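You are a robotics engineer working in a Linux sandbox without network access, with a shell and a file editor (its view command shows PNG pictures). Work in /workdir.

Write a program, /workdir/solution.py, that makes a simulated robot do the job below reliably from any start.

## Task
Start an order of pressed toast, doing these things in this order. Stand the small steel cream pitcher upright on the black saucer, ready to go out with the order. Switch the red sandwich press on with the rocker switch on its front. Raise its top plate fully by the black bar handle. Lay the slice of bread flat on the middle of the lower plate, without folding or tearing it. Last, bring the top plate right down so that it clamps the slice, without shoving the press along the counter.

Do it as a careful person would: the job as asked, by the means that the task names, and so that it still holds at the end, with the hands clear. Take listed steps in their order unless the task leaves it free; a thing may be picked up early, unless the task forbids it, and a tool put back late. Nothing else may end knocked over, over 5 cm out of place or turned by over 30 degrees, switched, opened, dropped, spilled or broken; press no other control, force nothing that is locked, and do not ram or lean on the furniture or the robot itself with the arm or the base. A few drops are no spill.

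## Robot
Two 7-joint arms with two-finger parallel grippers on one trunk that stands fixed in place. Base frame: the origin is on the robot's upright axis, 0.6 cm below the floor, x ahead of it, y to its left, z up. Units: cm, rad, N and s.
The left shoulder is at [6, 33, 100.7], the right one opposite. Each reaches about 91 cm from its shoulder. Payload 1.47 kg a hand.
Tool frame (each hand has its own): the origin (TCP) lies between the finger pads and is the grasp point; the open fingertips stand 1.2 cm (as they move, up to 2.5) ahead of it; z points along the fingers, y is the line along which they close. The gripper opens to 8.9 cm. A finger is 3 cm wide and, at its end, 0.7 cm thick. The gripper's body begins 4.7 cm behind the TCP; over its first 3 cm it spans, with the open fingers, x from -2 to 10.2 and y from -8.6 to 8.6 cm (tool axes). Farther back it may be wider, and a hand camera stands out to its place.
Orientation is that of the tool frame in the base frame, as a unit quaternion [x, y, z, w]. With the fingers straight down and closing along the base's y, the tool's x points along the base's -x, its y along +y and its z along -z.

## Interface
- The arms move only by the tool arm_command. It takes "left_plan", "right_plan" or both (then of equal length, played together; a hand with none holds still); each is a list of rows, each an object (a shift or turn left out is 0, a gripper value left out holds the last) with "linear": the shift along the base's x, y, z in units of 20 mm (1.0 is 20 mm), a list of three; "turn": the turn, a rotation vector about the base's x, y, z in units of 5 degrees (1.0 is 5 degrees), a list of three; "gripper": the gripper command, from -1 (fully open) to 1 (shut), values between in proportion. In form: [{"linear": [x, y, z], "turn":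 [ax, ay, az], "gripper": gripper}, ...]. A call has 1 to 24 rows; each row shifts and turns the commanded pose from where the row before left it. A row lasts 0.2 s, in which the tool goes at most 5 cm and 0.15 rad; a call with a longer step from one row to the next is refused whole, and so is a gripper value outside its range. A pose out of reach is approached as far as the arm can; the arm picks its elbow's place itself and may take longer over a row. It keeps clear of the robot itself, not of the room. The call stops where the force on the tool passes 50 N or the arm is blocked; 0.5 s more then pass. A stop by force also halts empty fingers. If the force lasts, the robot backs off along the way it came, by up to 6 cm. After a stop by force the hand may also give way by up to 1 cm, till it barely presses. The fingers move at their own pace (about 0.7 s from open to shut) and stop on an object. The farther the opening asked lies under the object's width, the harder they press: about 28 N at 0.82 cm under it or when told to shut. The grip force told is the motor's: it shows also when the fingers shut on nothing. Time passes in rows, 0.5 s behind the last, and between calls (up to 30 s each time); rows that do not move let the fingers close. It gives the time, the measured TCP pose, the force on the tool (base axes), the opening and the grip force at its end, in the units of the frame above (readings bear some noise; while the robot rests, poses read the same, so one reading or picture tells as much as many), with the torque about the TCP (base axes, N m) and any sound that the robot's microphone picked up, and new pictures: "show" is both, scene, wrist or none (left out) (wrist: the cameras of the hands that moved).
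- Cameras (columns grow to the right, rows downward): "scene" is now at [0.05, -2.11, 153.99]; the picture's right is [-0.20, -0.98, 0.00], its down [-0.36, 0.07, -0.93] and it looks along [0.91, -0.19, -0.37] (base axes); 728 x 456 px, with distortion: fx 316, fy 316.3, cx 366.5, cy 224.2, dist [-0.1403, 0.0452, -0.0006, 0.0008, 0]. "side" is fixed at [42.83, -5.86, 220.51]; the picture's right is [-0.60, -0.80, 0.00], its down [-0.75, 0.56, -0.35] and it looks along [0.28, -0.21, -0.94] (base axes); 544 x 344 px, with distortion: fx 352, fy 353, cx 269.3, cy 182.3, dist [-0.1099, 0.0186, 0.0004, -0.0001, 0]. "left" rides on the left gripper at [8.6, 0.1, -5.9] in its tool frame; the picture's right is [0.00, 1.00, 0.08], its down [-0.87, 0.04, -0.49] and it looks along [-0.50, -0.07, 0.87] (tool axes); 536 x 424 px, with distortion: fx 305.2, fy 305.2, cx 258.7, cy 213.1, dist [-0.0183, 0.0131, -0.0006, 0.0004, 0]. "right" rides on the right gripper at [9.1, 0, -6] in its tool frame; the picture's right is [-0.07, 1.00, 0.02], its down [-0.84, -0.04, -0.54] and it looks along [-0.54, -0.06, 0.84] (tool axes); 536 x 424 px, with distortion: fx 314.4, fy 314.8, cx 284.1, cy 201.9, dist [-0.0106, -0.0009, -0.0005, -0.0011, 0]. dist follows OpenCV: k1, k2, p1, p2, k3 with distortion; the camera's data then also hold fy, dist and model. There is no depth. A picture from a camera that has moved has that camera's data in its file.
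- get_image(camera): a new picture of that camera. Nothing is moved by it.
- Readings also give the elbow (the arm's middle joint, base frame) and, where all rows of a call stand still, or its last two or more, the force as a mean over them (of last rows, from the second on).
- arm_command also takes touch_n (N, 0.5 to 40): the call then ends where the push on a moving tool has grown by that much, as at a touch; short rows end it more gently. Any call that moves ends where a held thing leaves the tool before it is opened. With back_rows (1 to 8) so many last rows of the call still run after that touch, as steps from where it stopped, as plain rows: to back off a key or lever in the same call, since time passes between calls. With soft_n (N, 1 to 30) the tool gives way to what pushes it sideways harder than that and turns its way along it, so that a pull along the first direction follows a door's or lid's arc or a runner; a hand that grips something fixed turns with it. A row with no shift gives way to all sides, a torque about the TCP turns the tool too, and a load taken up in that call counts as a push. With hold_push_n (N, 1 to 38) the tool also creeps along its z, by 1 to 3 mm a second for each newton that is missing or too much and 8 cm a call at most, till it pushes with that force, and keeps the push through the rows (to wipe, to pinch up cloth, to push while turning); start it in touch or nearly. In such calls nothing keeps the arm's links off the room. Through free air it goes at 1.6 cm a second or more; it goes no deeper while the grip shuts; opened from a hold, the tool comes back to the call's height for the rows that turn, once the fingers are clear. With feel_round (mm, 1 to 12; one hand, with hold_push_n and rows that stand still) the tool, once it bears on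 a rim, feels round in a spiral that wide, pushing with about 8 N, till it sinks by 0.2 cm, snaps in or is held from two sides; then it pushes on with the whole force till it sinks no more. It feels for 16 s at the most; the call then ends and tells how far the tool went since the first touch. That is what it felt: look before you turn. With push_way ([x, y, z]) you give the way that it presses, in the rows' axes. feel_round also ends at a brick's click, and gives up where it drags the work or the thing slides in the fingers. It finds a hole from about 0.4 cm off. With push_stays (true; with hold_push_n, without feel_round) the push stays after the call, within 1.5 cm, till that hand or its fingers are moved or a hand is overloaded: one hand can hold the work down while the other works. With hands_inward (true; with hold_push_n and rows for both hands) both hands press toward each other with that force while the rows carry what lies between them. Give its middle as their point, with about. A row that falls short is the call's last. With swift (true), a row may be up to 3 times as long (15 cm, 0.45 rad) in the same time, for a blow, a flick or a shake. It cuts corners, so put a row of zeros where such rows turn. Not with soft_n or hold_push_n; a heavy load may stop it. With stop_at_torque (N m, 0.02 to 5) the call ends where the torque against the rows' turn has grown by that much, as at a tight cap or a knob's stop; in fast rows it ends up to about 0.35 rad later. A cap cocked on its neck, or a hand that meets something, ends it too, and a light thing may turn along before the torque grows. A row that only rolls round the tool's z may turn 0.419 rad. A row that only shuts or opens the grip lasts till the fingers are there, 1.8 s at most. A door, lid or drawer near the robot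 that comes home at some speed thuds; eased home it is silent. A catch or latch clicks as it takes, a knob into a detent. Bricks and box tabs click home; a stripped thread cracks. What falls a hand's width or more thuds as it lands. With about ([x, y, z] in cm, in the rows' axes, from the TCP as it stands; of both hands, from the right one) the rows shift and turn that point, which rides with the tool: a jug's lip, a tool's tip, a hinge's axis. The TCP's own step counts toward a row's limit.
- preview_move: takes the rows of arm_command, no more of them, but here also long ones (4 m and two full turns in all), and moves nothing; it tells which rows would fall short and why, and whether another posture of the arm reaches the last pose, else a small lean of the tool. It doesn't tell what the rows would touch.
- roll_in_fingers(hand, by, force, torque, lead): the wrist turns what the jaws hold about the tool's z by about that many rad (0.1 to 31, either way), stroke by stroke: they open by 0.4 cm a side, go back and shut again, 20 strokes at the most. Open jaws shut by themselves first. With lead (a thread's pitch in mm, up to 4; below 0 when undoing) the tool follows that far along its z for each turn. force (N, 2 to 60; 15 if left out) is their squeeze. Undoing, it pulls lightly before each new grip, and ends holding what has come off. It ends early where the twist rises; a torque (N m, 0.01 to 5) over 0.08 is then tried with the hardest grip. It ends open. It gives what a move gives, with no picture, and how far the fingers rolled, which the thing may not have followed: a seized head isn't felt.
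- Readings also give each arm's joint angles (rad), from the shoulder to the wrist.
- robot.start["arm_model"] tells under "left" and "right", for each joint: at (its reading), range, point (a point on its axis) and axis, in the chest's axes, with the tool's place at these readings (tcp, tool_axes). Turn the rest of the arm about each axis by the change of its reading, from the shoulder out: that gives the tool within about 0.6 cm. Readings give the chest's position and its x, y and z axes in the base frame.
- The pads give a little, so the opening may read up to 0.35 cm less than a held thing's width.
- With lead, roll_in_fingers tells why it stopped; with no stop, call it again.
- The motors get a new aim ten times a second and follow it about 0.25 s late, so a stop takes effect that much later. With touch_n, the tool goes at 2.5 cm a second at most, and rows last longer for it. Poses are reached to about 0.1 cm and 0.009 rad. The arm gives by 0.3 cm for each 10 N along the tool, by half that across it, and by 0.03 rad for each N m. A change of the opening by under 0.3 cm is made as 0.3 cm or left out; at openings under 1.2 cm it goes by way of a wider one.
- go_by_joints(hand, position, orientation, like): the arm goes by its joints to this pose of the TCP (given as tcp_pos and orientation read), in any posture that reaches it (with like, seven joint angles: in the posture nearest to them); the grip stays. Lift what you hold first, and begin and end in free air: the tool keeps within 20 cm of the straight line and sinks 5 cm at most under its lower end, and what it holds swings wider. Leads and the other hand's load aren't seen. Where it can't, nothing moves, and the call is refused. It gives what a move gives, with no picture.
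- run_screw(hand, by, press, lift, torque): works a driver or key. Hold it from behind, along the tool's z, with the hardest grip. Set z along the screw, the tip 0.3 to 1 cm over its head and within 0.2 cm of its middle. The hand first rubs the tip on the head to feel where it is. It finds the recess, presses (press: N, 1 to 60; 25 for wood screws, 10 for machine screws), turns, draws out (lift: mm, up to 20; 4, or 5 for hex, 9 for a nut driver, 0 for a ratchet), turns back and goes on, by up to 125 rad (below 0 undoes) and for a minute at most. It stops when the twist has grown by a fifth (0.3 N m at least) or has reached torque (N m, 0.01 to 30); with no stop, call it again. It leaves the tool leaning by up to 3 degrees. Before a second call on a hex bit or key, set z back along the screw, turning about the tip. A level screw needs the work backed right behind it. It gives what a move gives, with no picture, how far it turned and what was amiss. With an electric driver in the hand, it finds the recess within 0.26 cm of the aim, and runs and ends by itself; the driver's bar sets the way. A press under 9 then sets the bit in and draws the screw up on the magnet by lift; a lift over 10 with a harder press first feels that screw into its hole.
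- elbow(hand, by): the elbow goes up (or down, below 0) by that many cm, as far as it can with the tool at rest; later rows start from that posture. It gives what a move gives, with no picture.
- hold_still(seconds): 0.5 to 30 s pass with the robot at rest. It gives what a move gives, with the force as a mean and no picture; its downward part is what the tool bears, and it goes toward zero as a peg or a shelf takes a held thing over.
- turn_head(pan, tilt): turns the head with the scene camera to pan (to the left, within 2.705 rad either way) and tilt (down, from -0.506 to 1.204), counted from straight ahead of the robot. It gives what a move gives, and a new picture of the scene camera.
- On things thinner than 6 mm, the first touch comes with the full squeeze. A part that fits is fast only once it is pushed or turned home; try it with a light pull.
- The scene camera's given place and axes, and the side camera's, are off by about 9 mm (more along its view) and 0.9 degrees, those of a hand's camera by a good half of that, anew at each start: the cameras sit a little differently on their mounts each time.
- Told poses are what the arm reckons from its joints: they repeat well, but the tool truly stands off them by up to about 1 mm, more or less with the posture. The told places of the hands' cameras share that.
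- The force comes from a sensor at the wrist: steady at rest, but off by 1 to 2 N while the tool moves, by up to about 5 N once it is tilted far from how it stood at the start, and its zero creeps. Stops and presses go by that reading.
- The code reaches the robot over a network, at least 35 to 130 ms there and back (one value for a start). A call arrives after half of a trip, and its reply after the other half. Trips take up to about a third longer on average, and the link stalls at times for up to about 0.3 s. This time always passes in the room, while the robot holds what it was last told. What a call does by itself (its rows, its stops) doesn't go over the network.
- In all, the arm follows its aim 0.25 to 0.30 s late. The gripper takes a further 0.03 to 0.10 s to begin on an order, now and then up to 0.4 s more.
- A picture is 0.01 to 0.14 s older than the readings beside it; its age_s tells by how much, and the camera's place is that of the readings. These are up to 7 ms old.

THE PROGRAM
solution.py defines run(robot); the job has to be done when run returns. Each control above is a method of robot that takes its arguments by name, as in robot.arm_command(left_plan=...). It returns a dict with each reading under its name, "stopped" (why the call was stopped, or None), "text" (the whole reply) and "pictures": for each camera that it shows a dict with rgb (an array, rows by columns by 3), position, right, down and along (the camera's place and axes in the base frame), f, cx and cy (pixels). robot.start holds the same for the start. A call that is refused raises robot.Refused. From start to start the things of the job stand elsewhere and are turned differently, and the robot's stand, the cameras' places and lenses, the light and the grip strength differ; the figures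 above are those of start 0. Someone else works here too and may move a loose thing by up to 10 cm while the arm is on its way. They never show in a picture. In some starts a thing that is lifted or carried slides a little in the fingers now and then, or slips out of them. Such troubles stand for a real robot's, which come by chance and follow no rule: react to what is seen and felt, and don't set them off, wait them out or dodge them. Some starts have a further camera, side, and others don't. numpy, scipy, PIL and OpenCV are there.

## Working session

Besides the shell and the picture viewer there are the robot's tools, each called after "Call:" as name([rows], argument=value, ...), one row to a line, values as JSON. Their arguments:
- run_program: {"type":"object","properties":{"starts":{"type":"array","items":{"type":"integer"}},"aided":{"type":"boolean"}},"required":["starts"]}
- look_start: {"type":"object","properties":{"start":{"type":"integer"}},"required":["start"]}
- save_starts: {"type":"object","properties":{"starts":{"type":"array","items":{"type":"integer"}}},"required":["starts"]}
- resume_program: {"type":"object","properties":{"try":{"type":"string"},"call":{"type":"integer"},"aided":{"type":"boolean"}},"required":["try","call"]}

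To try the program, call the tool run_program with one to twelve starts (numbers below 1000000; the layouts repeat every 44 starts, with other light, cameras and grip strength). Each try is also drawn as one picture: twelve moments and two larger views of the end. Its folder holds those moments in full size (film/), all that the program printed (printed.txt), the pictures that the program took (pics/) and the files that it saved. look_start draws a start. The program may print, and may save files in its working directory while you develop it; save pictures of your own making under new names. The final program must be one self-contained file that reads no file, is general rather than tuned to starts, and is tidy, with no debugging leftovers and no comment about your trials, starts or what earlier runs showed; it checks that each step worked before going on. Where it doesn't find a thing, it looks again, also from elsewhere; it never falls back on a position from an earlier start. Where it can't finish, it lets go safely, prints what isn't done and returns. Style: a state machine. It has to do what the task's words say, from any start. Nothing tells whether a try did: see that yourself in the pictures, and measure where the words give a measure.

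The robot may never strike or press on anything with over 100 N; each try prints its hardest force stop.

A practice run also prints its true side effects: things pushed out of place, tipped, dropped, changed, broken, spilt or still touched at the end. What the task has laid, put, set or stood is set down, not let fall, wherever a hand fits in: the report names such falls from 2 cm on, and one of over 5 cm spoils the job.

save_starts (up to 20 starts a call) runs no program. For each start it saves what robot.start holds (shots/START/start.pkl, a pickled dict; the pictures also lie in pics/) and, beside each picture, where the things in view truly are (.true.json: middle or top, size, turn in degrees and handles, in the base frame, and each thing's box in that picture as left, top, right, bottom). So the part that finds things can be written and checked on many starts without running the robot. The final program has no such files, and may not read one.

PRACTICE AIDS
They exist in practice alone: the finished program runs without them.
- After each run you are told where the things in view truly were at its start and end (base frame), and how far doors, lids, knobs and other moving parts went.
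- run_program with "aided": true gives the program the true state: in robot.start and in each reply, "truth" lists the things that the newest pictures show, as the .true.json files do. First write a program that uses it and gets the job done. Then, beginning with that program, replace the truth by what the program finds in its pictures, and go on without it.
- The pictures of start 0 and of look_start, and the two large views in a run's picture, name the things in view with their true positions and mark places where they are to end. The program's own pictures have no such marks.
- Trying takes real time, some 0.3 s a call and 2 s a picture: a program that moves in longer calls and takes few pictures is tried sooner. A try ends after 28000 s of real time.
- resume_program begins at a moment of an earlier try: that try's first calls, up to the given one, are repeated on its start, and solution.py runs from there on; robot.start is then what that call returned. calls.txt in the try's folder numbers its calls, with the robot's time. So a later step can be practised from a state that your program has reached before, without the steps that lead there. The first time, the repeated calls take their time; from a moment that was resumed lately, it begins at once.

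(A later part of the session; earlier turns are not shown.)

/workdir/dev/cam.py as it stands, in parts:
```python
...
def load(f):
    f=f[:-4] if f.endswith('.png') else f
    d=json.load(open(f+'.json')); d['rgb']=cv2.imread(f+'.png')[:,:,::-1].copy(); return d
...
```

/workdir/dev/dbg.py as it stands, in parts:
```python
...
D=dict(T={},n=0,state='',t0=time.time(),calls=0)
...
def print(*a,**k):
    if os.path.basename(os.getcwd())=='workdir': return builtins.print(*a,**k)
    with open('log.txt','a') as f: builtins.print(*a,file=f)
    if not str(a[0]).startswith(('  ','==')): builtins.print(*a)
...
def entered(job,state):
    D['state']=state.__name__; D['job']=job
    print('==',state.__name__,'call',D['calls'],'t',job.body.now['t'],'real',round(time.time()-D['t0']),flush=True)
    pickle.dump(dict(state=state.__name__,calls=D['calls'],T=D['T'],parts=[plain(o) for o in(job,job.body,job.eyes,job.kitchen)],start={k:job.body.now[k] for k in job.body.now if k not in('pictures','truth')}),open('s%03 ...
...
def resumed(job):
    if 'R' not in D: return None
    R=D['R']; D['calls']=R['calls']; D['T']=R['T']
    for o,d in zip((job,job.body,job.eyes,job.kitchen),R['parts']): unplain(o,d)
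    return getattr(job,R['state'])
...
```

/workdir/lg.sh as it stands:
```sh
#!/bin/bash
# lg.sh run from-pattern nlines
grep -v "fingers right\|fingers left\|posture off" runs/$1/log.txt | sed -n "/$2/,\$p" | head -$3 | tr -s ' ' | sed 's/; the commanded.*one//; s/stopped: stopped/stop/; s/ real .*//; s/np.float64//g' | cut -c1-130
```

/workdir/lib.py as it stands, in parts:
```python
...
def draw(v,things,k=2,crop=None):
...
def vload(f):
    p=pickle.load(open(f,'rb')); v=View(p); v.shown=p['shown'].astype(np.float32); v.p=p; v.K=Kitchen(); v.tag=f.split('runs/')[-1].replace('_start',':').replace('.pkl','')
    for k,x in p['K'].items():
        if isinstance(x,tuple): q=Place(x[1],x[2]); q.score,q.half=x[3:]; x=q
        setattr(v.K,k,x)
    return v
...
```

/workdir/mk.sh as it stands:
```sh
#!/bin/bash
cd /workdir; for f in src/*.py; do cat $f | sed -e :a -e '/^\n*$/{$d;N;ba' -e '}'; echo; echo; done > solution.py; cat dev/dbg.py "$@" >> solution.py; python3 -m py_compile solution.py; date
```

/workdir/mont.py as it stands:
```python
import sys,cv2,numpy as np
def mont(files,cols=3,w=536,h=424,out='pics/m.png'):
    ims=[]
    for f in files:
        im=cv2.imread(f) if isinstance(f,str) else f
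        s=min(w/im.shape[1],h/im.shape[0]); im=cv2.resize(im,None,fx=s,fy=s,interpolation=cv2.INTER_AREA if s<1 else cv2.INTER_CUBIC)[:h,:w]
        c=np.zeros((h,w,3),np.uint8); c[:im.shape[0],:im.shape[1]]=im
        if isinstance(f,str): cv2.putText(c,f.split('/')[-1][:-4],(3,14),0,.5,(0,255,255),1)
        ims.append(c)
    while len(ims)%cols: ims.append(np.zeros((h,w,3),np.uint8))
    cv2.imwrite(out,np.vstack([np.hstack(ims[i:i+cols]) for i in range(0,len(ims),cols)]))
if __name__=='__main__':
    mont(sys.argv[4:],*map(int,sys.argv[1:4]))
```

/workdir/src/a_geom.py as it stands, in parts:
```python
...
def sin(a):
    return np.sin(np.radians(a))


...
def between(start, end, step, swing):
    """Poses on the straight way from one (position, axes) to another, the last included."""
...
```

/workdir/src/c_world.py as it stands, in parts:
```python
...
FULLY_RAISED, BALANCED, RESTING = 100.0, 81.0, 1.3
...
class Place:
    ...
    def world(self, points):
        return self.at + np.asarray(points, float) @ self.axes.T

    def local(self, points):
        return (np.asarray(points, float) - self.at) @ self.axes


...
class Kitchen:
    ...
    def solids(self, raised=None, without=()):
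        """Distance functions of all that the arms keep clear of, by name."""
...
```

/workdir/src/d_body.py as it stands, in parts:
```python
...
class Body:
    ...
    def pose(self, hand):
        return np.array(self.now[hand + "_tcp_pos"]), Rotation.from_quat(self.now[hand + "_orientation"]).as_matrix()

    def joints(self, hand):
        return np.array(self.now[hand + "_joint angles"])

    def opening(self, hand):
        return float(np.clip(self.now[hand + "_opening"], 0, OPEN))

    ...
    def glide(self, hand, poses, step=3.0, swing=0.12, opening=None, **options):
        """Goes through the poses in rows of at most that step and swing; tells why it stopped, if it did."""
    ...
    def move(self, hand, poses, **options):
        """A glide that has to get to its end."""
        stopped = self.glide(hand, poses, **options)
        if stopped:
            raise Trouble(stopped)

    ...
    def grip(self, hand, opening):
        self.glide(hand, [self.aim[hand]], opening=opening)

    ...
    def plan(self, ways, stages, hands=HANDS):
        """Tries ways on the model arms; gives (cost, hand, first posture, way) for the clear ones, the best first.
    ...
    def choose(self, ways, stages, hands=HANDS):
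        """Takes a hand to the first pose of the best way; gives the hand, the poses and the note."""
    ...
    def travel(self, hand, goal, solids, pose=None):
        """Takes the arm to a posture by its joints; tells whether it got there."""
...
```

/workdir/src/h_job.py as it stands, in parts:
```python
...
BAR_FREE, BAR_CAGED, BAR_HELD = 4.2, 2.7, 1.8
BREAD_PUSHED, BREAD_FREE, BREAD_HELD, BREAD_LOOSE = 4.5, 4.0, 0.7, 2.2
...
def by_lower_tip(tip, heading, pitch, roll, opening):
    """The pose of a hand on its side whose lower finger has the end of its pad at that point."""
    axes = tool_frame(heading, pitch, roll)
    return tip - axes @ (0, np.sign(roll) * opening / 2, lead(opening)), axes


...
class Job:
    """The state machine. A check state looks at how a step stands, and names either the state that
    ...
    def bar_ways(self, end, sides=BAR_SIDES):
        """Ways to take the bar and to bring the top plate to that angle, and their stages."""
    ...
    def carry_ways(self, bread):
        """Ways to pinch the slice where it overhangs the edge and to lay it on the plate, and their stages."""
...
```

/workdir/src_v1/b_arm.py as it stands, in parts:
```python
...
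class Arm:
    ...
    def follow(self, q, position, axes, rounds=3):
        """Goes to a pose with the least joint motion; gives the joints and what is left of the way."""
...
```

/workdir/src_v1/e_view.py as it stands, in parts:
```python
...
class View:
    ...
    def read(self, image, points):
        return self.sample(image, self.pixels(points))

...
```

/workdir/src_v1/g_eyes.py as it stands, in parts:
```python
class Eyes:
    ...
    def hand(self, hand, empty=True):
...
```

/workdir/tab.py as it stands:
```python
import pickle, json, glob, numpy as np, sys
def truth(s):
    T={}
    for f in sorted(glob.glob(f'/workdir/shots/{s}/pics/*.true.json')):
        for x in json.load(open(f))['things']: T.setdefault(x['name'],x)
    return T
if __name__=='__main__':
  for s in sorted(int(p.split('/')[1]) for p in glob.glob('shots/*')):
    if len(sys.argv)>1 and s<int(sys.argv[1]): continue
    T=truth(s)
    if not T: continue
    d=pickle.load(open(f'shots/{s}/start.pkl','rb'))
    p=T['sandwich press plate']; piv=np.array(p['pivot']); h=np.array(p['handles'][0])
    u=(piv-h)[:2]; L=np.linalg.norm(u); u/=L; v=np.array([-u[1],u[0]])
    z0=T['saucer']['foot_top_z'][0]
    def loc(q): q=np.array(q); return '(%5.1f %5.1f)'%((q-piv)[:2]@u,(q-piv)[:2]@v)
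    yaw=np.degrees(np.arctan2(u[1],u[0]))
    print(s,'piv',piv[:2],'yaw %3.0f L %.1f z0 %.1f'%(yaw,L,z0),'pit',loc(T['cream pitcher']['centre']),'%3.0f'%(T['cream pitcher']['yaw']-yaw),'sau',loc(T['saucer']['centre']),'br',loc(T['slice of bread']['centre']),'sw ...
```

```bash
cd /workdir && cat src/b_arm.py; cat dev/x1.py; cat X
```

```text
# ---------------------------------------------------------------- arm model

# Balls that cover the right arm's links (the left arm is its mirror image): the number of
# joints that carry the ball, its place from the shoulder with all joints at zero, its radius.
LINK_BALLS = np.array([
    (2, 0, 5, 1, 6.2), (2, 0, 5, 10, 5.8), (2, 0, 1, 17, 5.5), (3, 1.5, 1, 23, 5.5),
    (3, 5.2, 2, 29.3, 5.8), (4, 5.2, -6, 29.3, 5.8), (4, 1.5, -6, 35, 5), (4, -2.5, -3, 41, 5),
    (4, -2.5, 0, 47, 4.6), (5, -2.5, -2.5, 52, 4.8), (5, -2.5, -7, 57, 4.2), (5, -2.5, -6, 63.5, 4.6),
    (6, -2.5, 1, 63.5, 4.8), (6, -9.5, 0, 63, 5), (6, -10.1, 0, 68, 4.4), (6, -10.1, 0, 72.5, 4.4)])
FINGER_BALLS, HAND_BALLS = 24, 47


def hand_balls(opening):
    """Balls (x, y, z, radius) that cover the gripper in its tool frame, the fingers first."""
    y, tip = opening / 2, lead(opening)
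    knuckle = (0, np.interp(opening, (0, 3, OPEN), (4.5, 5.9, 7.9)),
               np.interp(opening, (0, 3, OPEN), (-4.5, -5.0, -7.1)), 1.0)
    pad = [(x, y + 0.35, tip - back, 0.4) for x in (-1.2, 0, 1.2) for back in (0.4, 1.9, 3.5)]
    finger = pad + [(0, y + 0.75, tip - back, 0.7) for back in (1.5, 2.7, 3.9)]
    side = [knuckle, (0, y + 1.1, tip - 4.7, 1.1), (0, y + 2.6, tip - 6.2, 1.1), (0, 3.2, -7.2, 2.5),
            (0.8, 2.3, -10.5, 3.0), (-0.8, 2.3, -10.5, 3.0), (0, 4.5, -17, 1.4), (-4.0, 1.0, -9.2, 1.4),
            (-4.0, 1.0, -11.6, 1.4)]
    middle = [(0, 0, -8, 3.4), (0, 0, -13.5, 4.3), (5.3, 0, -10.8, 1.2), (7.2, 0, -9.5, 1.2), (9.5, 0, -7.6, 2.6)]
    mirror = np.array([1, -1, 1, 1])
    return np.vstack([finger, finger * mirror, side, side * mirror, middle])


class Arm:
    """Kinematics of one arm; all methods work on batches of joint angles."""

    def __init__(self, model, chest):
        self.limits = np.array(model["range"])
        self.points = np.array(model["point"]) + chest
        self.axes = unit(model["axis"])
        self.tcp = np.array(model["tcp"]) + chest
        self.tool = Rotation.from_matrix(np.array(model["tool_axes"]).T).as_matrix()
        spins, shifts = self.links(-np.array([model["at"]]))
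        self.points = np.einsum("kij,kj->ki", spins[0, :7], self.points) + shifts[0, :7]
        self.axes = np.einsum("kij,kj->ki", spins[0, :7], self.axes)
        self.tcp, self.tool = spins[0, 7] @ self.tcp + shifts[0, 7], spins[0, 7] @ self.tool
        self.shoulder = self.points[0]
        self.sense = np.sign(self.axes[0, 2])
        self.cover = LINK_BALLS[:, 1:4] * [1, self.sense, 1] + self.shoulder

    def links(self, q):
        spins = np.tile(np.eye(3), (len(q), 8, 1, 1))
        shifts = np.zeros((len(q), 8, 3))
        for k, (point, axis) in enumerate(zip(self.points, self.axes)):
            K = np.cross(np.eye(3), axis)
            a = q[:, k, None, None]
            spins[:, k + 1] = spins[:, k] @ (np.eye(3) + np.sin(a) * K + (1 - np.cos(a)) * (K @ K))
            shifts[:, k + 1] = shifts[:, k] + (spins[:, k] - spins[:, k + 1]) @ point
        return spins, shifts

    def pose(self, q):
        spins, shifts = self.links(q)
        return spins[:, 7] @ self.tcp + shifts[:, 7], spins[:, 7] @ self.tool

    def follow(self, q, position, axes, rounds=3):
        """Goes to a pose with the least joint motion; gives the joints and what is left of the way."""
        for k in range(rounds + 1):
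            spins, shifts = self.links(q)
            tcp = spins[:, 7] @ self.tcp + shifts[:, 7]
            error = np.hstack([(position - tcp) / 30, rotvec(axes @ (spins[:, 7] @ self.tool).transpose(0, 2, 1))])
            if k == rounds:
                return q, 30 * np.linalg.norm(error, axis=1)
            lines = np.einsum("nkij,kj->nki", spins[:, :7], self.axes)
            points = np.einsum("nkij,kj->nki", spins[:, :7], self.points) + shifts[:, :7]
            J = np.concatenate([np.cross(lines, tcp[:, None] - points) / 30, lines], 2)
            step = (J @ np.linalg.solve(J.transpose(0, 2, 1) @ J + 1e-3 * np.eye(6), error[..., None]))[..., 0]
            step /= np.maximum(1, np.abs(step).max(1, keepdims=True) / 0.4)
            q = np.clip(q + step, self.limits[:, 0] + 0.03, self.limits[:, 1] - 0.03)

    def postures(self, position, axes):
        """Several postures for each of these poses, with the index of the pose that each reaches."""
        seeds = np.array([(swivel, -0.2, -swivel, 1.7, *wrist, 0) for swivel in (-0.9, 0, 0.9)
                          for wrist in ((0, 1.0), (1.5, 1.0), (-1.5, 1.0), (0, -0.7))])
        index = np.repeat(np.arange(len(position)), len(seeds))
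        q, position, axes = np.tile(seeds, (len(position), 1)), position[index], axes[index]
        wrist = position - 25 * axes[:, :, 2] - self.shoulder
        q[:, 0] += self.sense * np.arctan2(wrist[:, 1], np.maximum(wrist[:, 0], 5))
        for _ in range(4):
            twist = self.pose(q)[1].transpose(0, 2, 1) @ axes
            roll = np.arctan2(twist[:, 1, 0] - twist[:, 0, 1], twist[:, 0, 0] + twist[:, 1, 1])
            q[:, 6] = wrap(q[:, 6] + self.sense * roll, 2 * np.pi)
            q, rest = self.follow(q, position, axes, 4)
        return q[rest < 0.05], index[rest < 0.05]

    def slack(self, q):
        """How far the joints are from their stops, and the elbow from straight."""
        return np.minimum(np.minimum(q - self.limits[:, 0], self.limits[:, 1] - q).min(1), q[:, 3] - 0.42)

    def balls(self, q, opening):
        """Centres and radii of the balls that cover gripper and links, in that order."""
        spins, shifts = self.links(q)
        hand = hand_balls(opening)
        link = LINK_BALLS[:, 0].astype(int)
        on_hand = (self.tcp + hand[:, :3] @ self.tool.T) @ spins[:, 7].transpose(0, 2, 1) + shifts[:, 7, None]
        on_links = np.einsum("nkij,kj->nki", spins[:, link], self.cover) + shifts[:, link]
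        return np.concatenate([on_hand, on_links], 1), np.r_[hand[:, 3], LINK_BALLS[:, 4]]


def run(robot):
    R=pickle.load(open('/workdir/resume.pkl','rb')); X=eval(open('/workdir/X').read())
    D['R']=R; robot.start={**R['start'],**robot.start}
    j=Job(robot); resumed(j); entered(j,j.lay_slice); b=j.body; K=j.kitchen
    ways,st=j.carry_ways(K.bread)
    hand,poses,_=b.choose([w for w in ways if w[2][1]==X['pitch']],st)
    def show(tag):
        j.eyes.hand(hand,False); t=D['T'].get('slice of bread')
        print('  ',tag,b.opening(hand),b.now[hand+'_grip_force'],b.force(hand),K.counter.local(b.pose(hand)[0])[[0,2]],K.counter.local(t['corners'])[:,[0,2]].round(1).tolist())
    b.move(hand, poses[1:2], step=1.5); b.glide(hand, poses[2:3], step=0.5, touch_n=4); show('under')
    for w in X['w']:
        b.glide(hand, poses[3:4], step=0.6, opening=w); show('shut')
        b.glide(hand,between(poses[3],poses[4],2,1)[:2],step=1,swing=.08); show('lift')
        b.glide(hand,poses[3:4],step=1,swing=.08); b.glide(hand,poses[2:3],step=.6,opening=BREAD_FREE)
dict(pitch=20,w=[.9,.9,.9,.7,.7,.7,.5,.5])
```

```bash
cd /workdir && for r in 023 024 025; do echo $r; tr -s ' ' < runs/${r}_start0/log.txt | grep -v fingers | cut -c1-170 | head -24; done; ls runs/023_start0 runs/024_start0; grep -c rip runs/*/log.txt | grep -v ":0"; grep -l "heard.*rip" runs/*/*.txt
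```

```text
023
taken
== lay_slice call 126 t 232.7 real 400
 posture off [-0. -0.01 0.02 -0. 0.07 0.01 -0.05]
 chose right 1.42 [(0, 30, -90, 15)] [-0.49 -0.52 0.95 2.64 0.12 -0.07 -1.17]
 found slice <[ 60.03 -13.58 92.08] 3.0> 0.94 [5.62 5.34] err [ 0.13 0.02 -0. ] 0.0
 g 133 0.8 2.2 [-0.4 0.1 -0.3] [-32.11 24.06 2.02] [[-32.8, 1.2], [-32.3, 1.3], [-22.7, 0.2], [-23.2, 0.3]]
 g 135 0.76 2.0 [-0.5 0.2 -0.2] [-32.1 24.1 2.03] [[-32.8, 1.1], [-32.3, 1.3], [-22.7, 0.2], [-23.2, 0.3]]
 shut w 0.76 g 2.0 F [-0.5 0.2 -0.2] (array([0.19, 1.11, 4.12]), array([ 1.89, 47.94, 0.92]))
 heard: rip 137
 g 138 0.76 1.6 [-0.7 0.2 -0.2] [-27.56 24.41 12.87] [[-28.6, 11.5], [-27.8, 11.9], [-23.4, 4.7], [-24.2, 4.2]]
 up w 0.76 g 1.6 F [-0.7 0.2 -0.2] (array([ 0.13, -0.53, 4.48]), array([ 4.09, 47.9 , 8.72]))
 g 141 0.76 1.3 [-0.6 0.4 -0.1] [-13.18 0.27 18.99] [[-15.2, 17.5], [-12.3, 18.0], [-7.8, 11.0], [-10.6, 10.4]]
 g 143 0.76 0.9 [-0.5 0.2 -0.1] [-19.12 -1.34 8.72] [[-21.0, 7.8], [-18.4, 8.0], [-9.3, 6.9], [-11.7, 6.8]]
 g 145 2.17 0.2 [-0.5 0.1 -0.2] [-18.64 -1.28 9.28] [[-21.0, 7.6], [-18.3, 7.9], [-9.2, 6.8], [-11.7, 6.8]]
 g 147 2.17 0.1 [-0.4 0.4 0. ] [-22. -2.19 9.31] [[-21.2, 6.7], [-18.5, 6.7], [-9.3, 6.0], [-11.7, 6.1]]
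 g 149 2.17 0.0 [-0.4 0.2 0.2] [-24.92 -2.91 17.36] [[-21.2, 6.7], [-18.5, 6.7], [-9.3, 6.0], [-11.7, 6.1]]
024
== lay_slice call 126 t 232.7 real 0
 posture off [ 0. -0. 0.01 0. 0.05 -0. -0.05]
 chose right 1.42 [(0, 30, -90, 15)] [-0.49 -0.52 0.95 2.64 0.12 -0.07 -1.17]
 under 3.95 0.0 [-1.1 0.1 -0.1] [-1.35 1.21] [[-1.9, 0.8], [-1.9, 0.8], [7.8, 1.0], [7.9, 0.3]] {'top_z': 93.4}
 heard: rip 132
 shut 0.8 2.3 [-0.2 0.3 -0.1] [-2.2 1.97] [[-2.6, 1.2], [-2.7, 1.3], [7.0, 0.2], [7.1, 0.3]] {'top_z': 95.0}
 wait 0.76 1.2 [-0.2 0.3 -0.1] [-2.2 1.96] [[-2.6, 1.1], [-2.7, 1.2], [7.0, 0.2], [7.1, 0.3]] {'top_z': 95.0}
 lift 0.76 1.8 [-0.6 0. -0.2] [-1.48 3.81] [[-2.0, 2.9], [-2.0, 3.0], [7.4, 1.0], [7.3, 0.9]] {'top_z': 96.9}
 lift 0.76 1.6 [-0.4 0. -0.3] [-0.67 5.67] [[-1.3, 4.8], [-1.3, 5.0], [7.6, 1.0], [7.8, 1.0]] {'top_z': 98.8}
 lift 0.76 1.6 [-0.5 0. -0.5] [0.04 7.45] [[-0.3, 5.9], [-0.6, 6.8], [7.1, 0.9], [7.5, 1.0]] {'top_z': 100.7}
 lift 0.76 0.9 [-0.4 0.2 -0.3] [0.85 9.25] [[0.3, 7.8], [0.4, 8.1], [5.7, 1.6], [5.6, 1.2]] {'top_z': 102.5}
 lift 0.76 1.8 [-0.4 0.4 -0.2] [ 1.56 10.97] [[1.0, 9.6], [1.1, 9.9], [6.0, 3.0], [5.8, 2.6]] {'top_z': 104.3}
 lift 0.87 0.4 [-0.4 0.3 -0.5] [ 2.3 12.83] [[1.8, 11.3], [1.8, 11.8], [5.5, 4.3], [5.2, 3.6]] {'top_z': 106.0}
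025
== lay_slice call 126 t 232.7 real 0
 posture off [ 0.08 -0.04 -0.06 0. -0.03 0.05 0. ]
 chose right 1.83 [(-15, 20, -90, 0)] [ 1.67 -0.46 -0.91 2.38 -1.53 1.02 0.24]
 under 3.95 0.1 [-0.5 0.2 0.3] [-2.17 1.52] [[-1.8, 0.8], [-1.9, 0.8], [7.8, 1.0], [7.9, 0.3]]
 shut 0.97 0.4 [-0.6 0. -0.1] [-2.77 1.63] [[-2.2, 1.0], [-2.2, 0.8], [7.5, 0.2], [7.5, 0.3]]
 lift 0.91 0.6 [-0.4 -0.1 -0.4] [-1.51 5.26] [[-1.0, 4.8], [-1.8, 2.7], [7.7, 1.0], [8.1, 1.1]]
 shut 0.91 0.7 [-0.3 0. -0.2] [-2.78 1.67] [[-2.6, 1.2], [-2.6, 0.8], [7.1, 0.2], [7.1, 0.3]]
 lift 0.91 0.4 [-0.3 -0.1 -0.2] [-1.49 5.26] [[-1.3, 4.9], [-2.0, 2.9], [7.5, 1.0], [7.8, 1.1]]
 shut 0.87 2.0 [-0.4 -0.1 0. ] [-2.79 1.63] [[-2.8, 1.3], [-2.9, 0.9], [6.8, 0.2], [6.9, 0.3]]
 lift 0.84 1.0 [-0.6 0.2 -0.4] [-1.48 5.26] [[-1.6, 5.1], [-2.1, 3.3], [7.3, 1.0], [7.5, 1.1]]
 shut 0.8 2.7 [-0.4 0.3 -0.3] [-2.84 1.69] [[-3.2, 1.4], [-3.3, 1.0], [6.5, 0.2], [6.5, 0.3]]
 lift 0.76 1.7 [-0.6 0. -0.4] [-1.47 5.26] [[-1.8, 5.3], [-2.4, 3.7], [6.9, 1.0], [7.1, 1.1]]
 shut 0.44 13.7 [-0.4 0.3 0.1] [-2.83 1.66] [[-3.8, 0.9], [6.0, 0.2], [6.2, 0.3], [-3.5, 1.3]]
 lift 0.36 13.4 [-0.6 0.3 -0.4] [-1.51 5.25] [[-2.3, 5.2], [-2.7, 4.3], [6.5, 1.0], [6.7, 1.0]]
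 shut 0.65 1.3 [-0.3 0.1 -0.2] [-2.79 1.68] [[-4.1, 0.9], [5.7, 0.2], [5.9, 0.3], [-3.8, 1.4]]
 lift 0.65 1.6 [-0.7 0.3 -0.3] [-1.51 5.24] [[-2.5, 5.4], [-3.0, 4.4], [6.2, 1.0], [6.4, 1.0]]
 shut 0.61 2.9 [-0.4 0. -0.1] [-2.79 1.64] [[-4.5, 1.0], [5.3, 0.2], [5.5, 0.3], [-4.2, 1.5]]
 lift 0.55 2.4 [-0.4 0.3 -0.5] [-1.51 5.29] [[-2.9, 5.7], [-3.4, 4.2], [5.8, 0.9], [5.9, 1.0]]
 shut 0.51 5.0 [-0.5 0.2 0.1] [-2.83 1.67] [[-4.9, 1.1], [4.8, 0.2], [5.0, 0.3], [-4.6, 1.5]]
 lift 0.72 0.6 [-0.8 0.2 -0.4] [-1.5 5.23] [[-3.3, 5.6], [-3.7, 4.8], [5.3, 0.9], [5.5, 0.9]]
runs/023_start0:
calls.txt
film
film.png
log.txt
pics
printed.txt
s126.pkl
solution.py
v01_lay_slice_right.pkl
v02_lay_slice_right.pkl
v03_lay_slice_right.pkl
v04_shut_right.pkl
v05_lay_slice_right.pkl
v06_up_right.pkl
v07_lay_slice_right.pkl
v08_lay_slice_right.pkl
v09_lay_slice_right.pkl
v10_lay_slice_right.pkl
v11_lay_slice_right.pkl

runs/024_start0:
calls.txt
film
film.png
log.txt
pics
printed.txt
s126.pkl
solution.py
v01_lay_slice_right.pkl
v02_lay_slice_right.pkl
v03_lay_slice_right.pkl
v04_lay_slice_right.pkl
v05_lay_slice_right.pkl
v06_lay_slice_right.pkl
v07_lay_slice_right.pkl
v08_lay_slice_right.pkl
v09_lay_slice_right.pkl
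runs/015_start0/log.txt:1
runs/022_start0/log.txt:1
runs/023_start0/log.txt:1
runs/024_start0/log.txt:1
runs/022_start0/log.txt
runs/023_start0/log.txt
runs/024_start0/log.txt
```

```bash
cd /workdir && grep -B6 -A2 rip runs/015_start0/log.txt | tr -s ' ' | cut -c1-150; cat > t12.py <<'E'
from lib import *
fs=sorted(glob.glob('runs/024_start0/v*'))[:3]+sorted(glob.glob('runs/024_start0/v*'))[-1:]+[sorted(glob.glob('runs/025_start0/v*'))[7]]+glob.glob('runs/022_start5/v*_up_*')
mont([draw(vload(f),[],2)[350:,250:900] for f in fs],3,520,400)
E
python3 t12.py
```

```text
pre lid 100.0 F [-1. 0. 0.4] bar [-0.74 0.48 10.67] w 4.2 0.0 [88.4, -38.1, 99.2] [ 1.34 0.1 -0.23] miss [-0.02 0.04 -0.01]
in3.6 lid 100.0 F [-0.6 0. -0.2] bar [-0.27 0. 3.36] w 4.2 0.0 [88.4, -38.1, 99.2] [ 0.62 -0.31 -0.04] miss [-0.04 0.01 0.01]
in3.0 lid 100.0 F [-0.4 0.2 0. ] bar [-0.18 -0.03 2.87] w 4.2 0.0 [88.4, -38.1, 99.2] [ 0.34 -0.18 0.08] miss [ 0.07 -0.09 0.05]
in2.6 lid 100.0 F [-0.5 0.2 0. ] bar [-0.21 -0.01 2.88] w 4.2 0.0 [88.4, -38.1, 99.2] [ 0.34 -0.19 0.08] miss [ 0.48 -0.07 0.05]
in2.2 lid 100.0 F [-0.4 0.1 0. ] bar [-0.15 -0.03 2.83] w 4.2 0.1 [88.4, -38.1, 99.2] [ 0.43 -0.06 0.04] miss [ 0.83 -0.13 0.08]
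taken
grip lid 100.0 F [-2.2 0.4 0.1] bar [-0.22 -0.08 2.83] w 1.99 27.9 [88.4, -38.1, 99.2] [ 0.43 -0.06 0.04] miss [ 0.83 -0.12 0.12]
 stopped: stopped in row 4 (right hand): the held thing left the tool; the commanded pose is now the measured one [array([-0.8, -0.5, 0. ])]
arc lid 100.0 F [-0.8 -0.5 0. ] bar [-0.39 0.03 4.04] w 0.97 0.0 [88.4, -38.1, 99.2] [ 0.78 -0.06 -0.11] miss [0. 0. 0.]
```

View /workdir/pics/m.png

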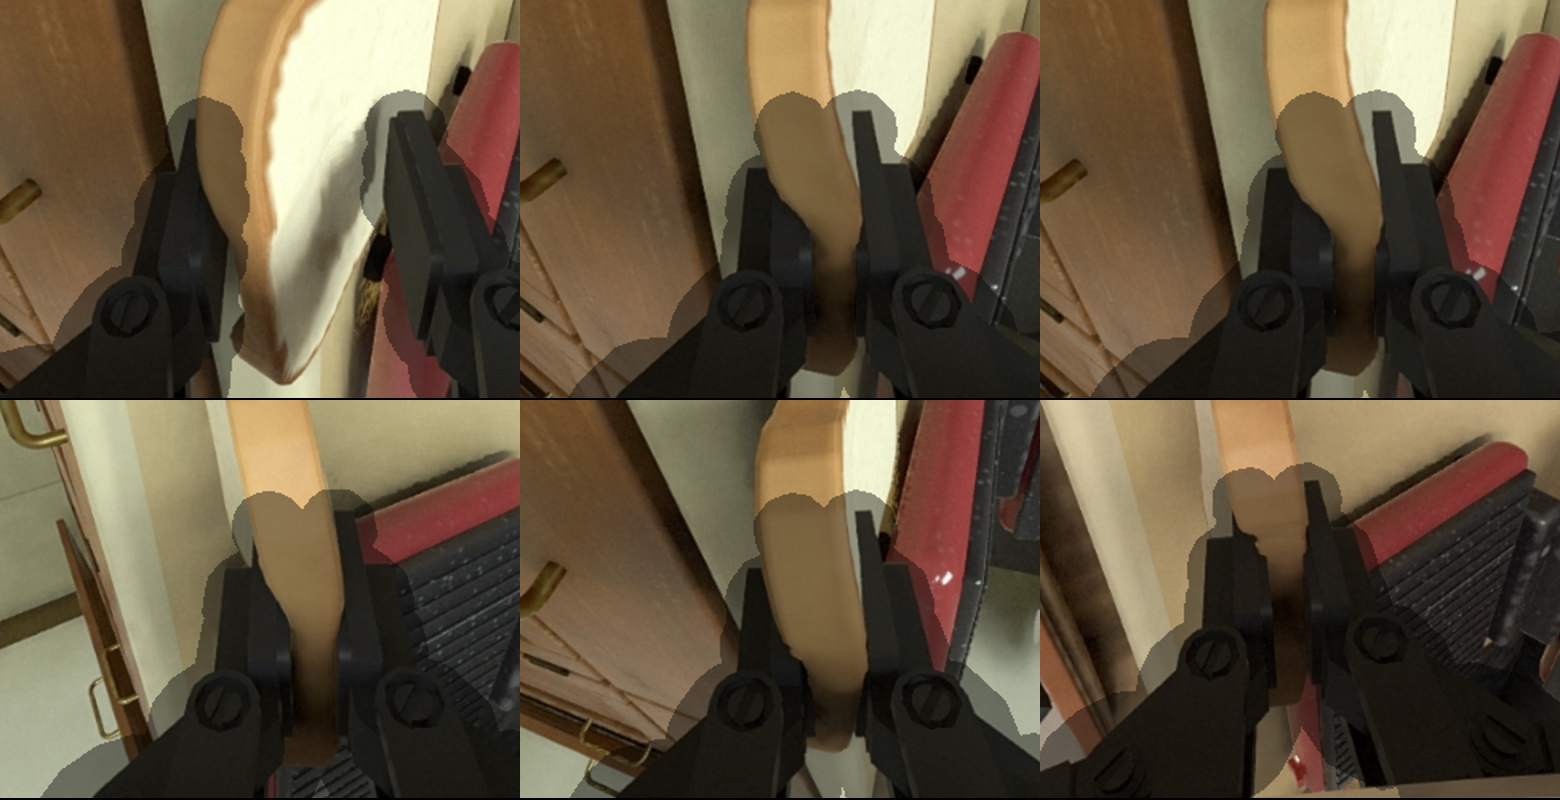

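```bash
cd /workdir && cat > dev/x1.py <<'E'


def run(robot):
    R=pickle.load(open('/workdir/resume.pkl','rb')); X=eval(open('/workdir/X').read())
    D['R']=R; robot.start={**R['start'],**robot.start}
    j=Job(robot); resumed(j); entered(j,j.lay_slice); b=j.body; K=j.kitchen; C=K.counter
    ways,st=j.carry_ways(K.bread)
    hand,poses,(aside,pitch,roll,_)=b.choose([w for w in ways if w[2][1]==30],st)
    def show(tag):
        j.eyes.hand(hand,False); t=D['T'].get('slice of bread'); c=C.local(t['centre'])
        print('  ',tag,b.opening(hand),b.now[hand+'_grip_force'],c,(np.array(t['centre'])-b.pose(hand)[0])@b.pose(hand)[1]); return c
    b.move(hand, poses[1:2], step=1.5); b.glide(hand, poses[2:3], step=0.5, touch_n=4); c0=show('under')
    for lift,dy,w in X:
        tip=C.world((-.25,c0[1]+dy,0)); P=lambda d,o,p=pitch: by_lower_tip(tip+C.axes@d,C.yaw,p,roll,o)
        under=P((0,0,-.1-3.2*sin(pitch)),BREAD_FREE); up=np.array([.12*lift,0,lift])
        b.glide(hand,[under],step=.5)
        if lift>.6: b.glide(hand,[P(up,BREAD_LOOSE)],step=.6,opening=BREAD_LOOSE)
        if b.glide(hand,[P(up,w)],step=.6,opening=w): b.glide(hand,[P(up,w)],step=.6,opening=w)
        b.glide(hand,[P((2,0,6),w,45),P(up,w)],step=1,swing=.08); c=show('%s %s %s'%(lift,dy,w))
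        back=np.array([np.clip(c0[0]-c[0]+.1*lift,0,1),0,0])
        b.glide(hand,[P(back+(0,0,1.5),w)],step=.6); b.glide(hand,[P(back+(0,0,1.5),BREAD_FREE),P((0,0,.6),BREAD_FREE),under],step=.6,opening=BREAD_FREE)
E
echo "[(2.8,0,.7),(2.8,.4,.7),(2.8,-.4,.7),(2.8,.8,.7),(2.8,-.8,.7),(2.8,.2,.7),(2.8,-.2,.7),(2.8,0,.7),(.5,0,.7),(.5,.4,.7),(.5,-.4,.7),(.5,.8,.7),(.5,-.8,.7),(.5,.2,.7)]" > X; cp runs/022_start0/s126.pkl resume.pkl; ./mk.sh dev/x1.py
```

```text
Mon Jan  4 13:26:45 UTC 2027
```

Call:
resume_program(try="022_start0", call=126, aided=true)

```text
start 0: the program ran to its end; ended at 377 s after 97 calls; force stops 0; side effects: bread is folded, crumpled or torn; picture: runs/026_start0/film.png
truly, at the start (base frame, cm): cream pitcher middle [82.3, -12.5, 96.5], turned 81.0 degrees; saucer middle [68.0, 5.8, 93.1], turned -33.0 degrees; sandwich press switch middle [62.8, -49.0, 94.8], turned to -7.0 degrees (shut -7.0, open 7.0); sandwich press plate middle [74.3, -38.0, 101.3], turned to -0.0 degrees (shut 0.0, open 100.0); slice of bread middle [68.5, -13.2, 92.7]; batter cup middle [68.0, 24.6, 97.5], turned -96.0 degrees
truly, at the end (base frame, cm): cream pitcher middle [68.5, 7.1, 97.4], turned 74.0 degrees; saucer middle [68.0, 5.8, 93.1], turned -33.0 degrees; sandwich press switch middle [61.5, -48.9, 94.8], turned to 7.0 degrees (shut -7.0, open 7.0); sandwich press plate middle [91.6, -38.1, 112.6], turned to 100.0 degrees (shut 0.0, open 100.0); slice of bread middle [59.8, -13.4, 92.7]; second sandwich press plate top [73.6, -38.0, 97.9], turned -90.0 degrees; soup drawer middle [74.0, -15.5, 76.7], slid to 0.0 (shut 0.0, open 34.0); soup kettle heat dial middle [80.8, 1.6, 97.2], turned to 210.0 degrees (shut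 210.0, open 0.0); sandwich press middle [75.3, -38.0, 95.4], turned -90.0 degrees; batter cup middle [68.0, 24.6, 97.5], turned -96.0 degrees
truly, parts that move: sandwich press switch turns from -7 (shut) to 7 (open) degrees: -7 at the start, -7 to 7 on the way, 7 at the end; sandwich press plate turns from 0 (shut) to 100 (open) degrees: -0 at the start, -0 to 100 on the way, 100 at the end; soup kettle heat dial turns from 210 (shut) to 0 (open) degrees: 210 at the start, 210 to 210 on the way, 210 at the end; soup drawer slides from 0 (shut) to 340 (open) mm: 0 at the start, 0 to 0 on the way, 0 at the end
```

```bash
cd /workdir && ./lg.sh 026_start0 lay_slice 40
```

```text
== lay_slice call 126 t 232.7
 chose right 1.42 [(0, 30, -90, 15)] [-0.49 -0.52 0.95 2.64 0.12 -0.07 -1.17]
 under 3.95 0.1 [ 2.59 47.99 0.62] [0.27 1.46 3.7 ]
 2.8 0 0.7 0.25 14.7 [ 2.89 47.98 1.72] [-0.03 0.14 5.46]
 2.8 0.4 0.7 0.65 0.6 [ 3.09 47.96 1.62] [-0.34 0.11 5.67]
 2.8 -0.4 0.7 0.72 0.5 [ 3.39 47.95 1.52] [0.4 0.18 5.98]
 2.8 0.8 0.7 0.65 0.8 [ 3.69 47.93 1.42] [-0.86 0.3 6.26]
 2.8 -0.8 0.7 0.21 16.3 [ 3.69 47.93 1.52] [0.71 0.39 6.26]
 2.8 0.2 0.7 0.65 0.9 [ 3.79 47.92 1.42] [-0.22 0.34 6.35]
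 2.8 -0.2 0.7 0.65 0.0 [ 4.09 48. 1.32] [0.16 0.41 6.65]
 2.8 0 0.7 0.72 0.1 [ 4.2 48.1 1.22] [0.05 0.38 6.83]
 0.5 0 0.7 0.68 0.8 [ 3.7 48.13 0.72] [0.08 1.82 5.77]
 0.5 0.4 0.7 0.25 13.4 [ 3.41 48.25 0.72] [-0.18 1.6 5.5 ]
 0.5 -0.4 0.7 0.51 2.3 [ 2.9 48.18 0.82] [0.61 1.51 5.03]
 0.5 0.8 0.7 0.36 7.4 [ 2.41 48.31 0.82] [-0.62 1.36 4.58]
 heard: rip 213
 0.5 -0.8 0.7 0.25 16.7 [ 2.5 48.1 0.82] [0.87 1.33 4.64]
 0.5 0.2 0.7 0.29 12.3 [ 2.1 48.13 0.92] [-0.09 1.23 4.25]
```

```bash
cd /workdir; sed -n 144,160p runs/022_start0/calls.txt | cut -c1-260; ./lg.sh 022_start16 lower_plate 12;  ./lg.sh 022_start0 check_raised 22; grep -h -B1 -A3 "refused" runs/0{19,22}_start*/log.txt | grep -v fingers | tr -s ' ' | cut -c1-120 | grep -c refused
```

```text
144 267.9 s arm_command
145 267.9 s get_image
146 271.9 s arm_command
147 274.5 s go_by_joints
148 279.0 s go_by_joints
149 281.2 s arm_command
150 282.0 s arm_command
151 283.7 s arm_command
152 285.4 s go_by_joints
153 287.1 s go_by_joints
154 289.0 s go_by_joints
155 289.0 s get_image
156 291.1 s go_by_joints
157 292.7 s go_by_joints
158 293.9 s arm_command
159 293.9 s get_image
160 298.1 s arm_command
== lower_plate call 147 t 285.3
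 refused it found no way there; nothing moved
 refused it found no way there; nothing moved
 refused it found no way there; nothing moved
 refused it found no way there; nothing moved
 chose left 10.43 (6.5, 20, -2, 90, 24, 2.3) [ 0.95 0.73 -1.07 1.12 -1.15 -0.05 0.19]
 arc 100.0 92.0 92.4 [2.56 0.72 4. ] [0. 0. 0.]
 arc 92.0 60.0 61.6 [-0.34 2.75 -2.2 ] [-0.03 -0.01 0.46]
 arc 60.0 1.3 1.9 [ 0.41 1.23 -1. ] [0. 0. 0.]
== check_lowered call 162 t 319.4
 plate 0.40 0.53 [0.4]
Done: the pitcher is on the saucer, and the press is on and shut on the slice.
== check_raised call 54 t 98.8
 plate 0.62 0.51 [0.62]
 chose right 0.14 [(0, 70)] [ 0.02 -0.33 -0.15 1.97 0.12 0.78 -0.26]
 found press <[ 88.48 -38.23 92.08] -0.1> 0.75 err [ 0.08 -0.13 0.03] 0.3
 headroom 6.7 overreach 1.4
== draw_press call 63 t 114.6
 chose right 2.12 (0, 20, 40, -90, 0, 0.5) [ 0.04 -0.26 -0.31 2.88 -0.34 -0.72 -1.48]
 drawn 1.4000000000000004 [11.7 0.4 -5. ]
== check_raised call 71 t 133.3
 plate 0.58 0.50 [0.58]
 chose right 0.14 [(0, 70)] [ 0.02 -0.33 -0.15 1.97 0.12 0.78 -0.26]
 found press <[ 87.12 -38.25 92.08] -0.1> 0.73 err [ 0.02 -0.15 0.03] 0.3
 headroom 6.8 overreach 0.1
== raise_plate call 79 t 145.0
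 chose right 4.75 (0, 20, 0, -90, 0, 0.5) [-0.84 -0.31 0.43 2.89 -0.64 -0.81 -1.13]
 arc 0.0 60.0 59.0 [-1.1 1.2 -3.1] [0. 0. 0.]
 arc 60.0 92.0 90.3 [ 0.2 -1.2 4.4] [-0.17 -0.04 0.34]
 arc 92.0 95.84099079838626 94.0 [ 1.2 -1.4 7.5] [0. 0. 0.]
== check_raised call 93 t 175.8
 plate 0.33 0.89 [0.09 0.73]
 chose right 0.14 [(0, 70)] [-0.01 -0.37 -0.12 2.01 0.13 0.79 -0.27]
 found press <[ 87.17 -38.29 92.08] -0.1> 0.92 err [ 0.07 -0.19 0.03] 0.5
25
```

```bash
cd /workdir && cat > dev/x2.py <<'E'


def run(robot):
    R=pickle.load(open('/workdir/resume.pkl','rb'))
    D['R']=R; robot.start={**R['start'],**robot.start}
    j=Job(robot); resumed(j); entered(j,j.lower_plate); b=j.body; K=j.kitchen
    ways,st=j.bar_ways(RESTING); plans=b.plan(ways,st); b.grip('right',BAR_FREE)
    print('  n',len(plans),b.joints('right'))
    for cost,hand,q,(_,poses,note) in [p for p in plans if p[1]=='right'][:9]:
        arm=b.arms[hand]; qq=q[None]
        for p in between(poses[0],poses[1],.5,1): qq,e=arm.follow(qq,p[0][None],p[1][None],5)
        print('  way',round(cost,2),note.args[1:],q,qq[0],e)
        if not b.travel(hand,q,K.solids(),poses[0]): continue
        d=poses[1][0]-poses[0][0]
        r=robot.preview_move(right_plan=[{'linear':(d/6).tolist()}]*6); print('  preview',[k for k in r if k not in b.now],r['text'][:420])
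        s=b.glide(hand,poses[1:2],step=.5,touch_n=6); print('  went',s,(poses[1][0]-b.pose(hand)[0])@poses[1][1],b.joints(hand))
        b.glide(hand,poses[:1],step=1)
E
cp runs/022_start0/s145.pkl resume.pkl; ./mk.sh dev/x2.py
```

```text
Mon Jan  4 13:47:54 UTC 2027
```

Call:
resume_program(try="022_start0", call=145, aided=true)

```text
start 0: the program ran to its end; ended at 322 s after 31 calls; force stops 0; side effects: bread is folded, crumpled or torn; picture: runs/027_start0/film.png
truly, at the start (base frame, cm): cream pitcher middle [82.3, -12.5, 96.5], turned 81.0 degrees; saucer middle [68.0, 5.8, 93.1], turned -33.0 degrees; sandwich press switch middle [62.8, -49.0, 94.8], turned to -7.0 degrees (shut -7.0, open 7.0); sandwich press plate middle [74.3, -38.0, 101.3], turned to -0.0 degrees (shut 0.0, open 100.0); slice of bread middle [68.5, -13.2, 92.7]; batter cup middle [68.0, 24.6, 97.5], turned -96.0 degrees
truly, at the end (base frame, cm): cream pitcher middle [68.5, 7.1, 97.4], turned 74.0 degrees; saucer middle [68.0, 5.8, 93.1], turned -33.0 degrees; sandwich press switch middle [61.5, -48.9, 94.8], turned to 7.0 degrees (shut -7.0, open 7.0); sandwich press plate middle [91.6, -38.1, 112.6], turned to 100.0 degrees (shut 0.0, open 100.0); slice of bread middle [71.9, -38.4, 98.5]; second sandwich press plate top [73.6, -38.0, 97.9], turned -90.0 degrees; oatmeal box middle [102.9, -37.0, 156.7], turned -88.0 degrees; sandwich press middle [75.3, -38.0, 95.4], turned -90.0 degrees; oat ring knob middle [90.0, -69.9, 118.5], turned to 0.0 degrees (shut 0.0, open 300.0); oatmeal box middle [102.6, -26.5, 156.7], turned -88.0 degrees; rice puffs box middle [102.2, -16.0, 156.7], turned -88.0 degrees; soup kettle lid middle [98.2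, 3.5, 124.5], turned -84.0 degrees; oat ring hopper lid middle [101.6, -69.5, 153.8], turned 92.0 degrees
truly, parts that move: sandwich press switch turns from -7 (shut) to 7 (open) degrees: -7 at the start, -7 to 7 on the way, 7 at the end; sandwich press plate turns from 0 (shut) to 100 (open) degrees: -0 at the start, -0 to 100 on the way, 100 at the end; soup kettle heat dial turns from 210 (shut) to 0 (open) degrees: 210 at the start, 210 to 210 on the way, 210 at the end; soup drawer slides from 0 (shut) to 340 (open) mm: 0 at the start, 0 to 0 on the way, 0 at the end; oat ring knob turns from 0 (shut) to 300 (open) degrees: 0 at the start, 0 to 0 on the way, 0 at the end; corn flake knob turns from 0 (shut) to 300 (open) degrees: 0 at the start, 0 to 0 on the way, 0 at the end
```

```bash
cd /workdir && tr -s ' ' < runs/027_start0/log.txt | cut -c1-400
```

```text
== lower_plate call 145 t 267.9 real 199
 n 109 [-0.78 -0.24 0.6 2.11 0.53 0.56 -0.56]
 way 7.44 (0, 20, -2, -90, 6, 2.3) [-0.61 0.71 0.84 1.29 -0.11 -0.27 -1.97] [-0.3 0.98 0.68 0.7 -0.1 -0.03 -2.02] [0.]
 refused it found no way there; nothing moved
 way 7.47 (0, 20, -2, 90, -6, 2.3) [-0.61 0.71 0.84 1.29 -0.11 -0.27 1.17] [-0.3 0.98 0.68 0.7 -0.1 -0.03 1.12] [0.]
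 refused it found no way there; nothing moved
 way 7.47 (0, 20, -2, -90, -6, 2.3) [ 0.17 0.59 -0.39 1.3 -0.11 -0.34 -1.25] [-0.01 0.93 -0.19 0.7 -0.15 -0.09 -1.26] [0.]
 refused it found no way there; nothing moved
 way 7.5 (0, 20, -2, 90, 6, 2.3) [ 0.17 0.59 -0.39 1.3 -0.11 -0.34 1.89] [-0.01 0.93 -0.19 0.7 -0.15 -0.09 1.88] [0.]
 refused it found no way there; nothing moved
 way 7.55 (0, 20, -2, 90, 12, 2.3) [ 0.47 0.69 -0.81 1.3 0.05 -0.28 2.01] [ 0.16 0.97 -0.62 0.7 0.04 -0.04 2.04] [0.]
 posture off [ 0.36 0.11 -0.45 0.31 1.94 -0.3 4.63]
 preview ['right hand would fall short'] right hand would fall short: row 2, 3, 4, 5, 6 (row 2: joint 7 at its end (1 is at the shoulder); short by 0.6 cm and 0.0 rad; no clear posture reaches the last pose from here)
 went the hand fell short [-0.01 0.03 2.62] [-0.05 0.74 -0.14 0.8 -1.55 0.06 -3.06]
 way 7.56 (0, 20, -2, -90, -12, 2.3) [ 0.47 0.69 -0.81 1.3 0.05 -0.28 -1.13] [ 0.16 0.97 -0.62 0.7 0.04 -0.04 -1.1 ] [0.]
 posture off [-0.01 -0.01 0.05 0. 0.11 0. -0.14]
 preview ['right hand would fall short'] right hand would fall short: row 4, 5, 6 (row 4: the arm is stretched; short by 1.2 cm and 0.0 rad; no clear posture reaches the last pose from here)
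 went None [ 0.01 -0.05 0.02] [ 0.14 0.96 -0.59 0.7 -0.09 -0.04 -1. ]
 way 7.59 (0, 20, -2, -90, 6, 1.9) [-0.59 0.72 0.83 1.27 -0.09 -0.26 -1.99] [-0.26 1.02 0.67 0.6 -0.09 0.01 -2.04] [0.]
 posture off [-0.04 -0.01 0.22 0.04 0.46 -0.01 -0.59]
 posture off [-0.06 0.02 0.21 0.06 0.47 0.01 -0.57]
 preview ['right hand would fall short'] right hand would fall short: row 4, 5, 6 (row 4: the arm is stretched; short by 1.8 cm and 0.0 rad; no clear posture reaches the last pose from here)
 went None [-0.01 -0.05 -0.01] [-0.3 1.11 0.86 0.52 -0.57 0.07 -1.75]
 way 7.61 (0, 20, -2, -90, -6, 2.3) [ 0.03 0.58 -0.05 1.29 0.31 -0.34 -1.84] [ 0.06 0.95 -0.26 0.67 0.37 -0.07 -1.73] [0.]
 posture off [-0.08 0.01 0.18 0.01 0.26 -0. -0.34]
 preview ['right hand would fall short'] right hand would fall short: row 4, 5, 6 (row 4: the arm is stretched; short by 1.3 cm and 0.0 rad; no clear posture reaches the last pose from here)
 went None [ 0.02 -0.06 -0.03] [ 0.06 0.95 -0.26 0.67 0.32 -0.07 -1.68]
 way 7.61 (0, 20, -2, 90, 6, 2.3) [ 0.03 0.58 -0.05 1.29 0.31 -0.34 1.31] [ 0.06 0.95 -0.26 0.67 0.37 -0.07 1.42] [0.]
 posture off [ 0.03 -0. -0.07 0.01 -0.08 0.01 0.11]
 posture off [ 0.02 -0. -0.05 0.01 -0.06 0. 0.09]
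 preview ['right hand would fall short'] right hand would fall short: row 4, 5, 6 (row 4: the arm is stretched; short by 1.2 cm and 0.0 rad; no clear posture reaches the last pose from here)
 went None [ 0.07 0.01 -0.08] [ 0.08 0.97 -0.29 0.64 0.45 -0.06 1.37]
```

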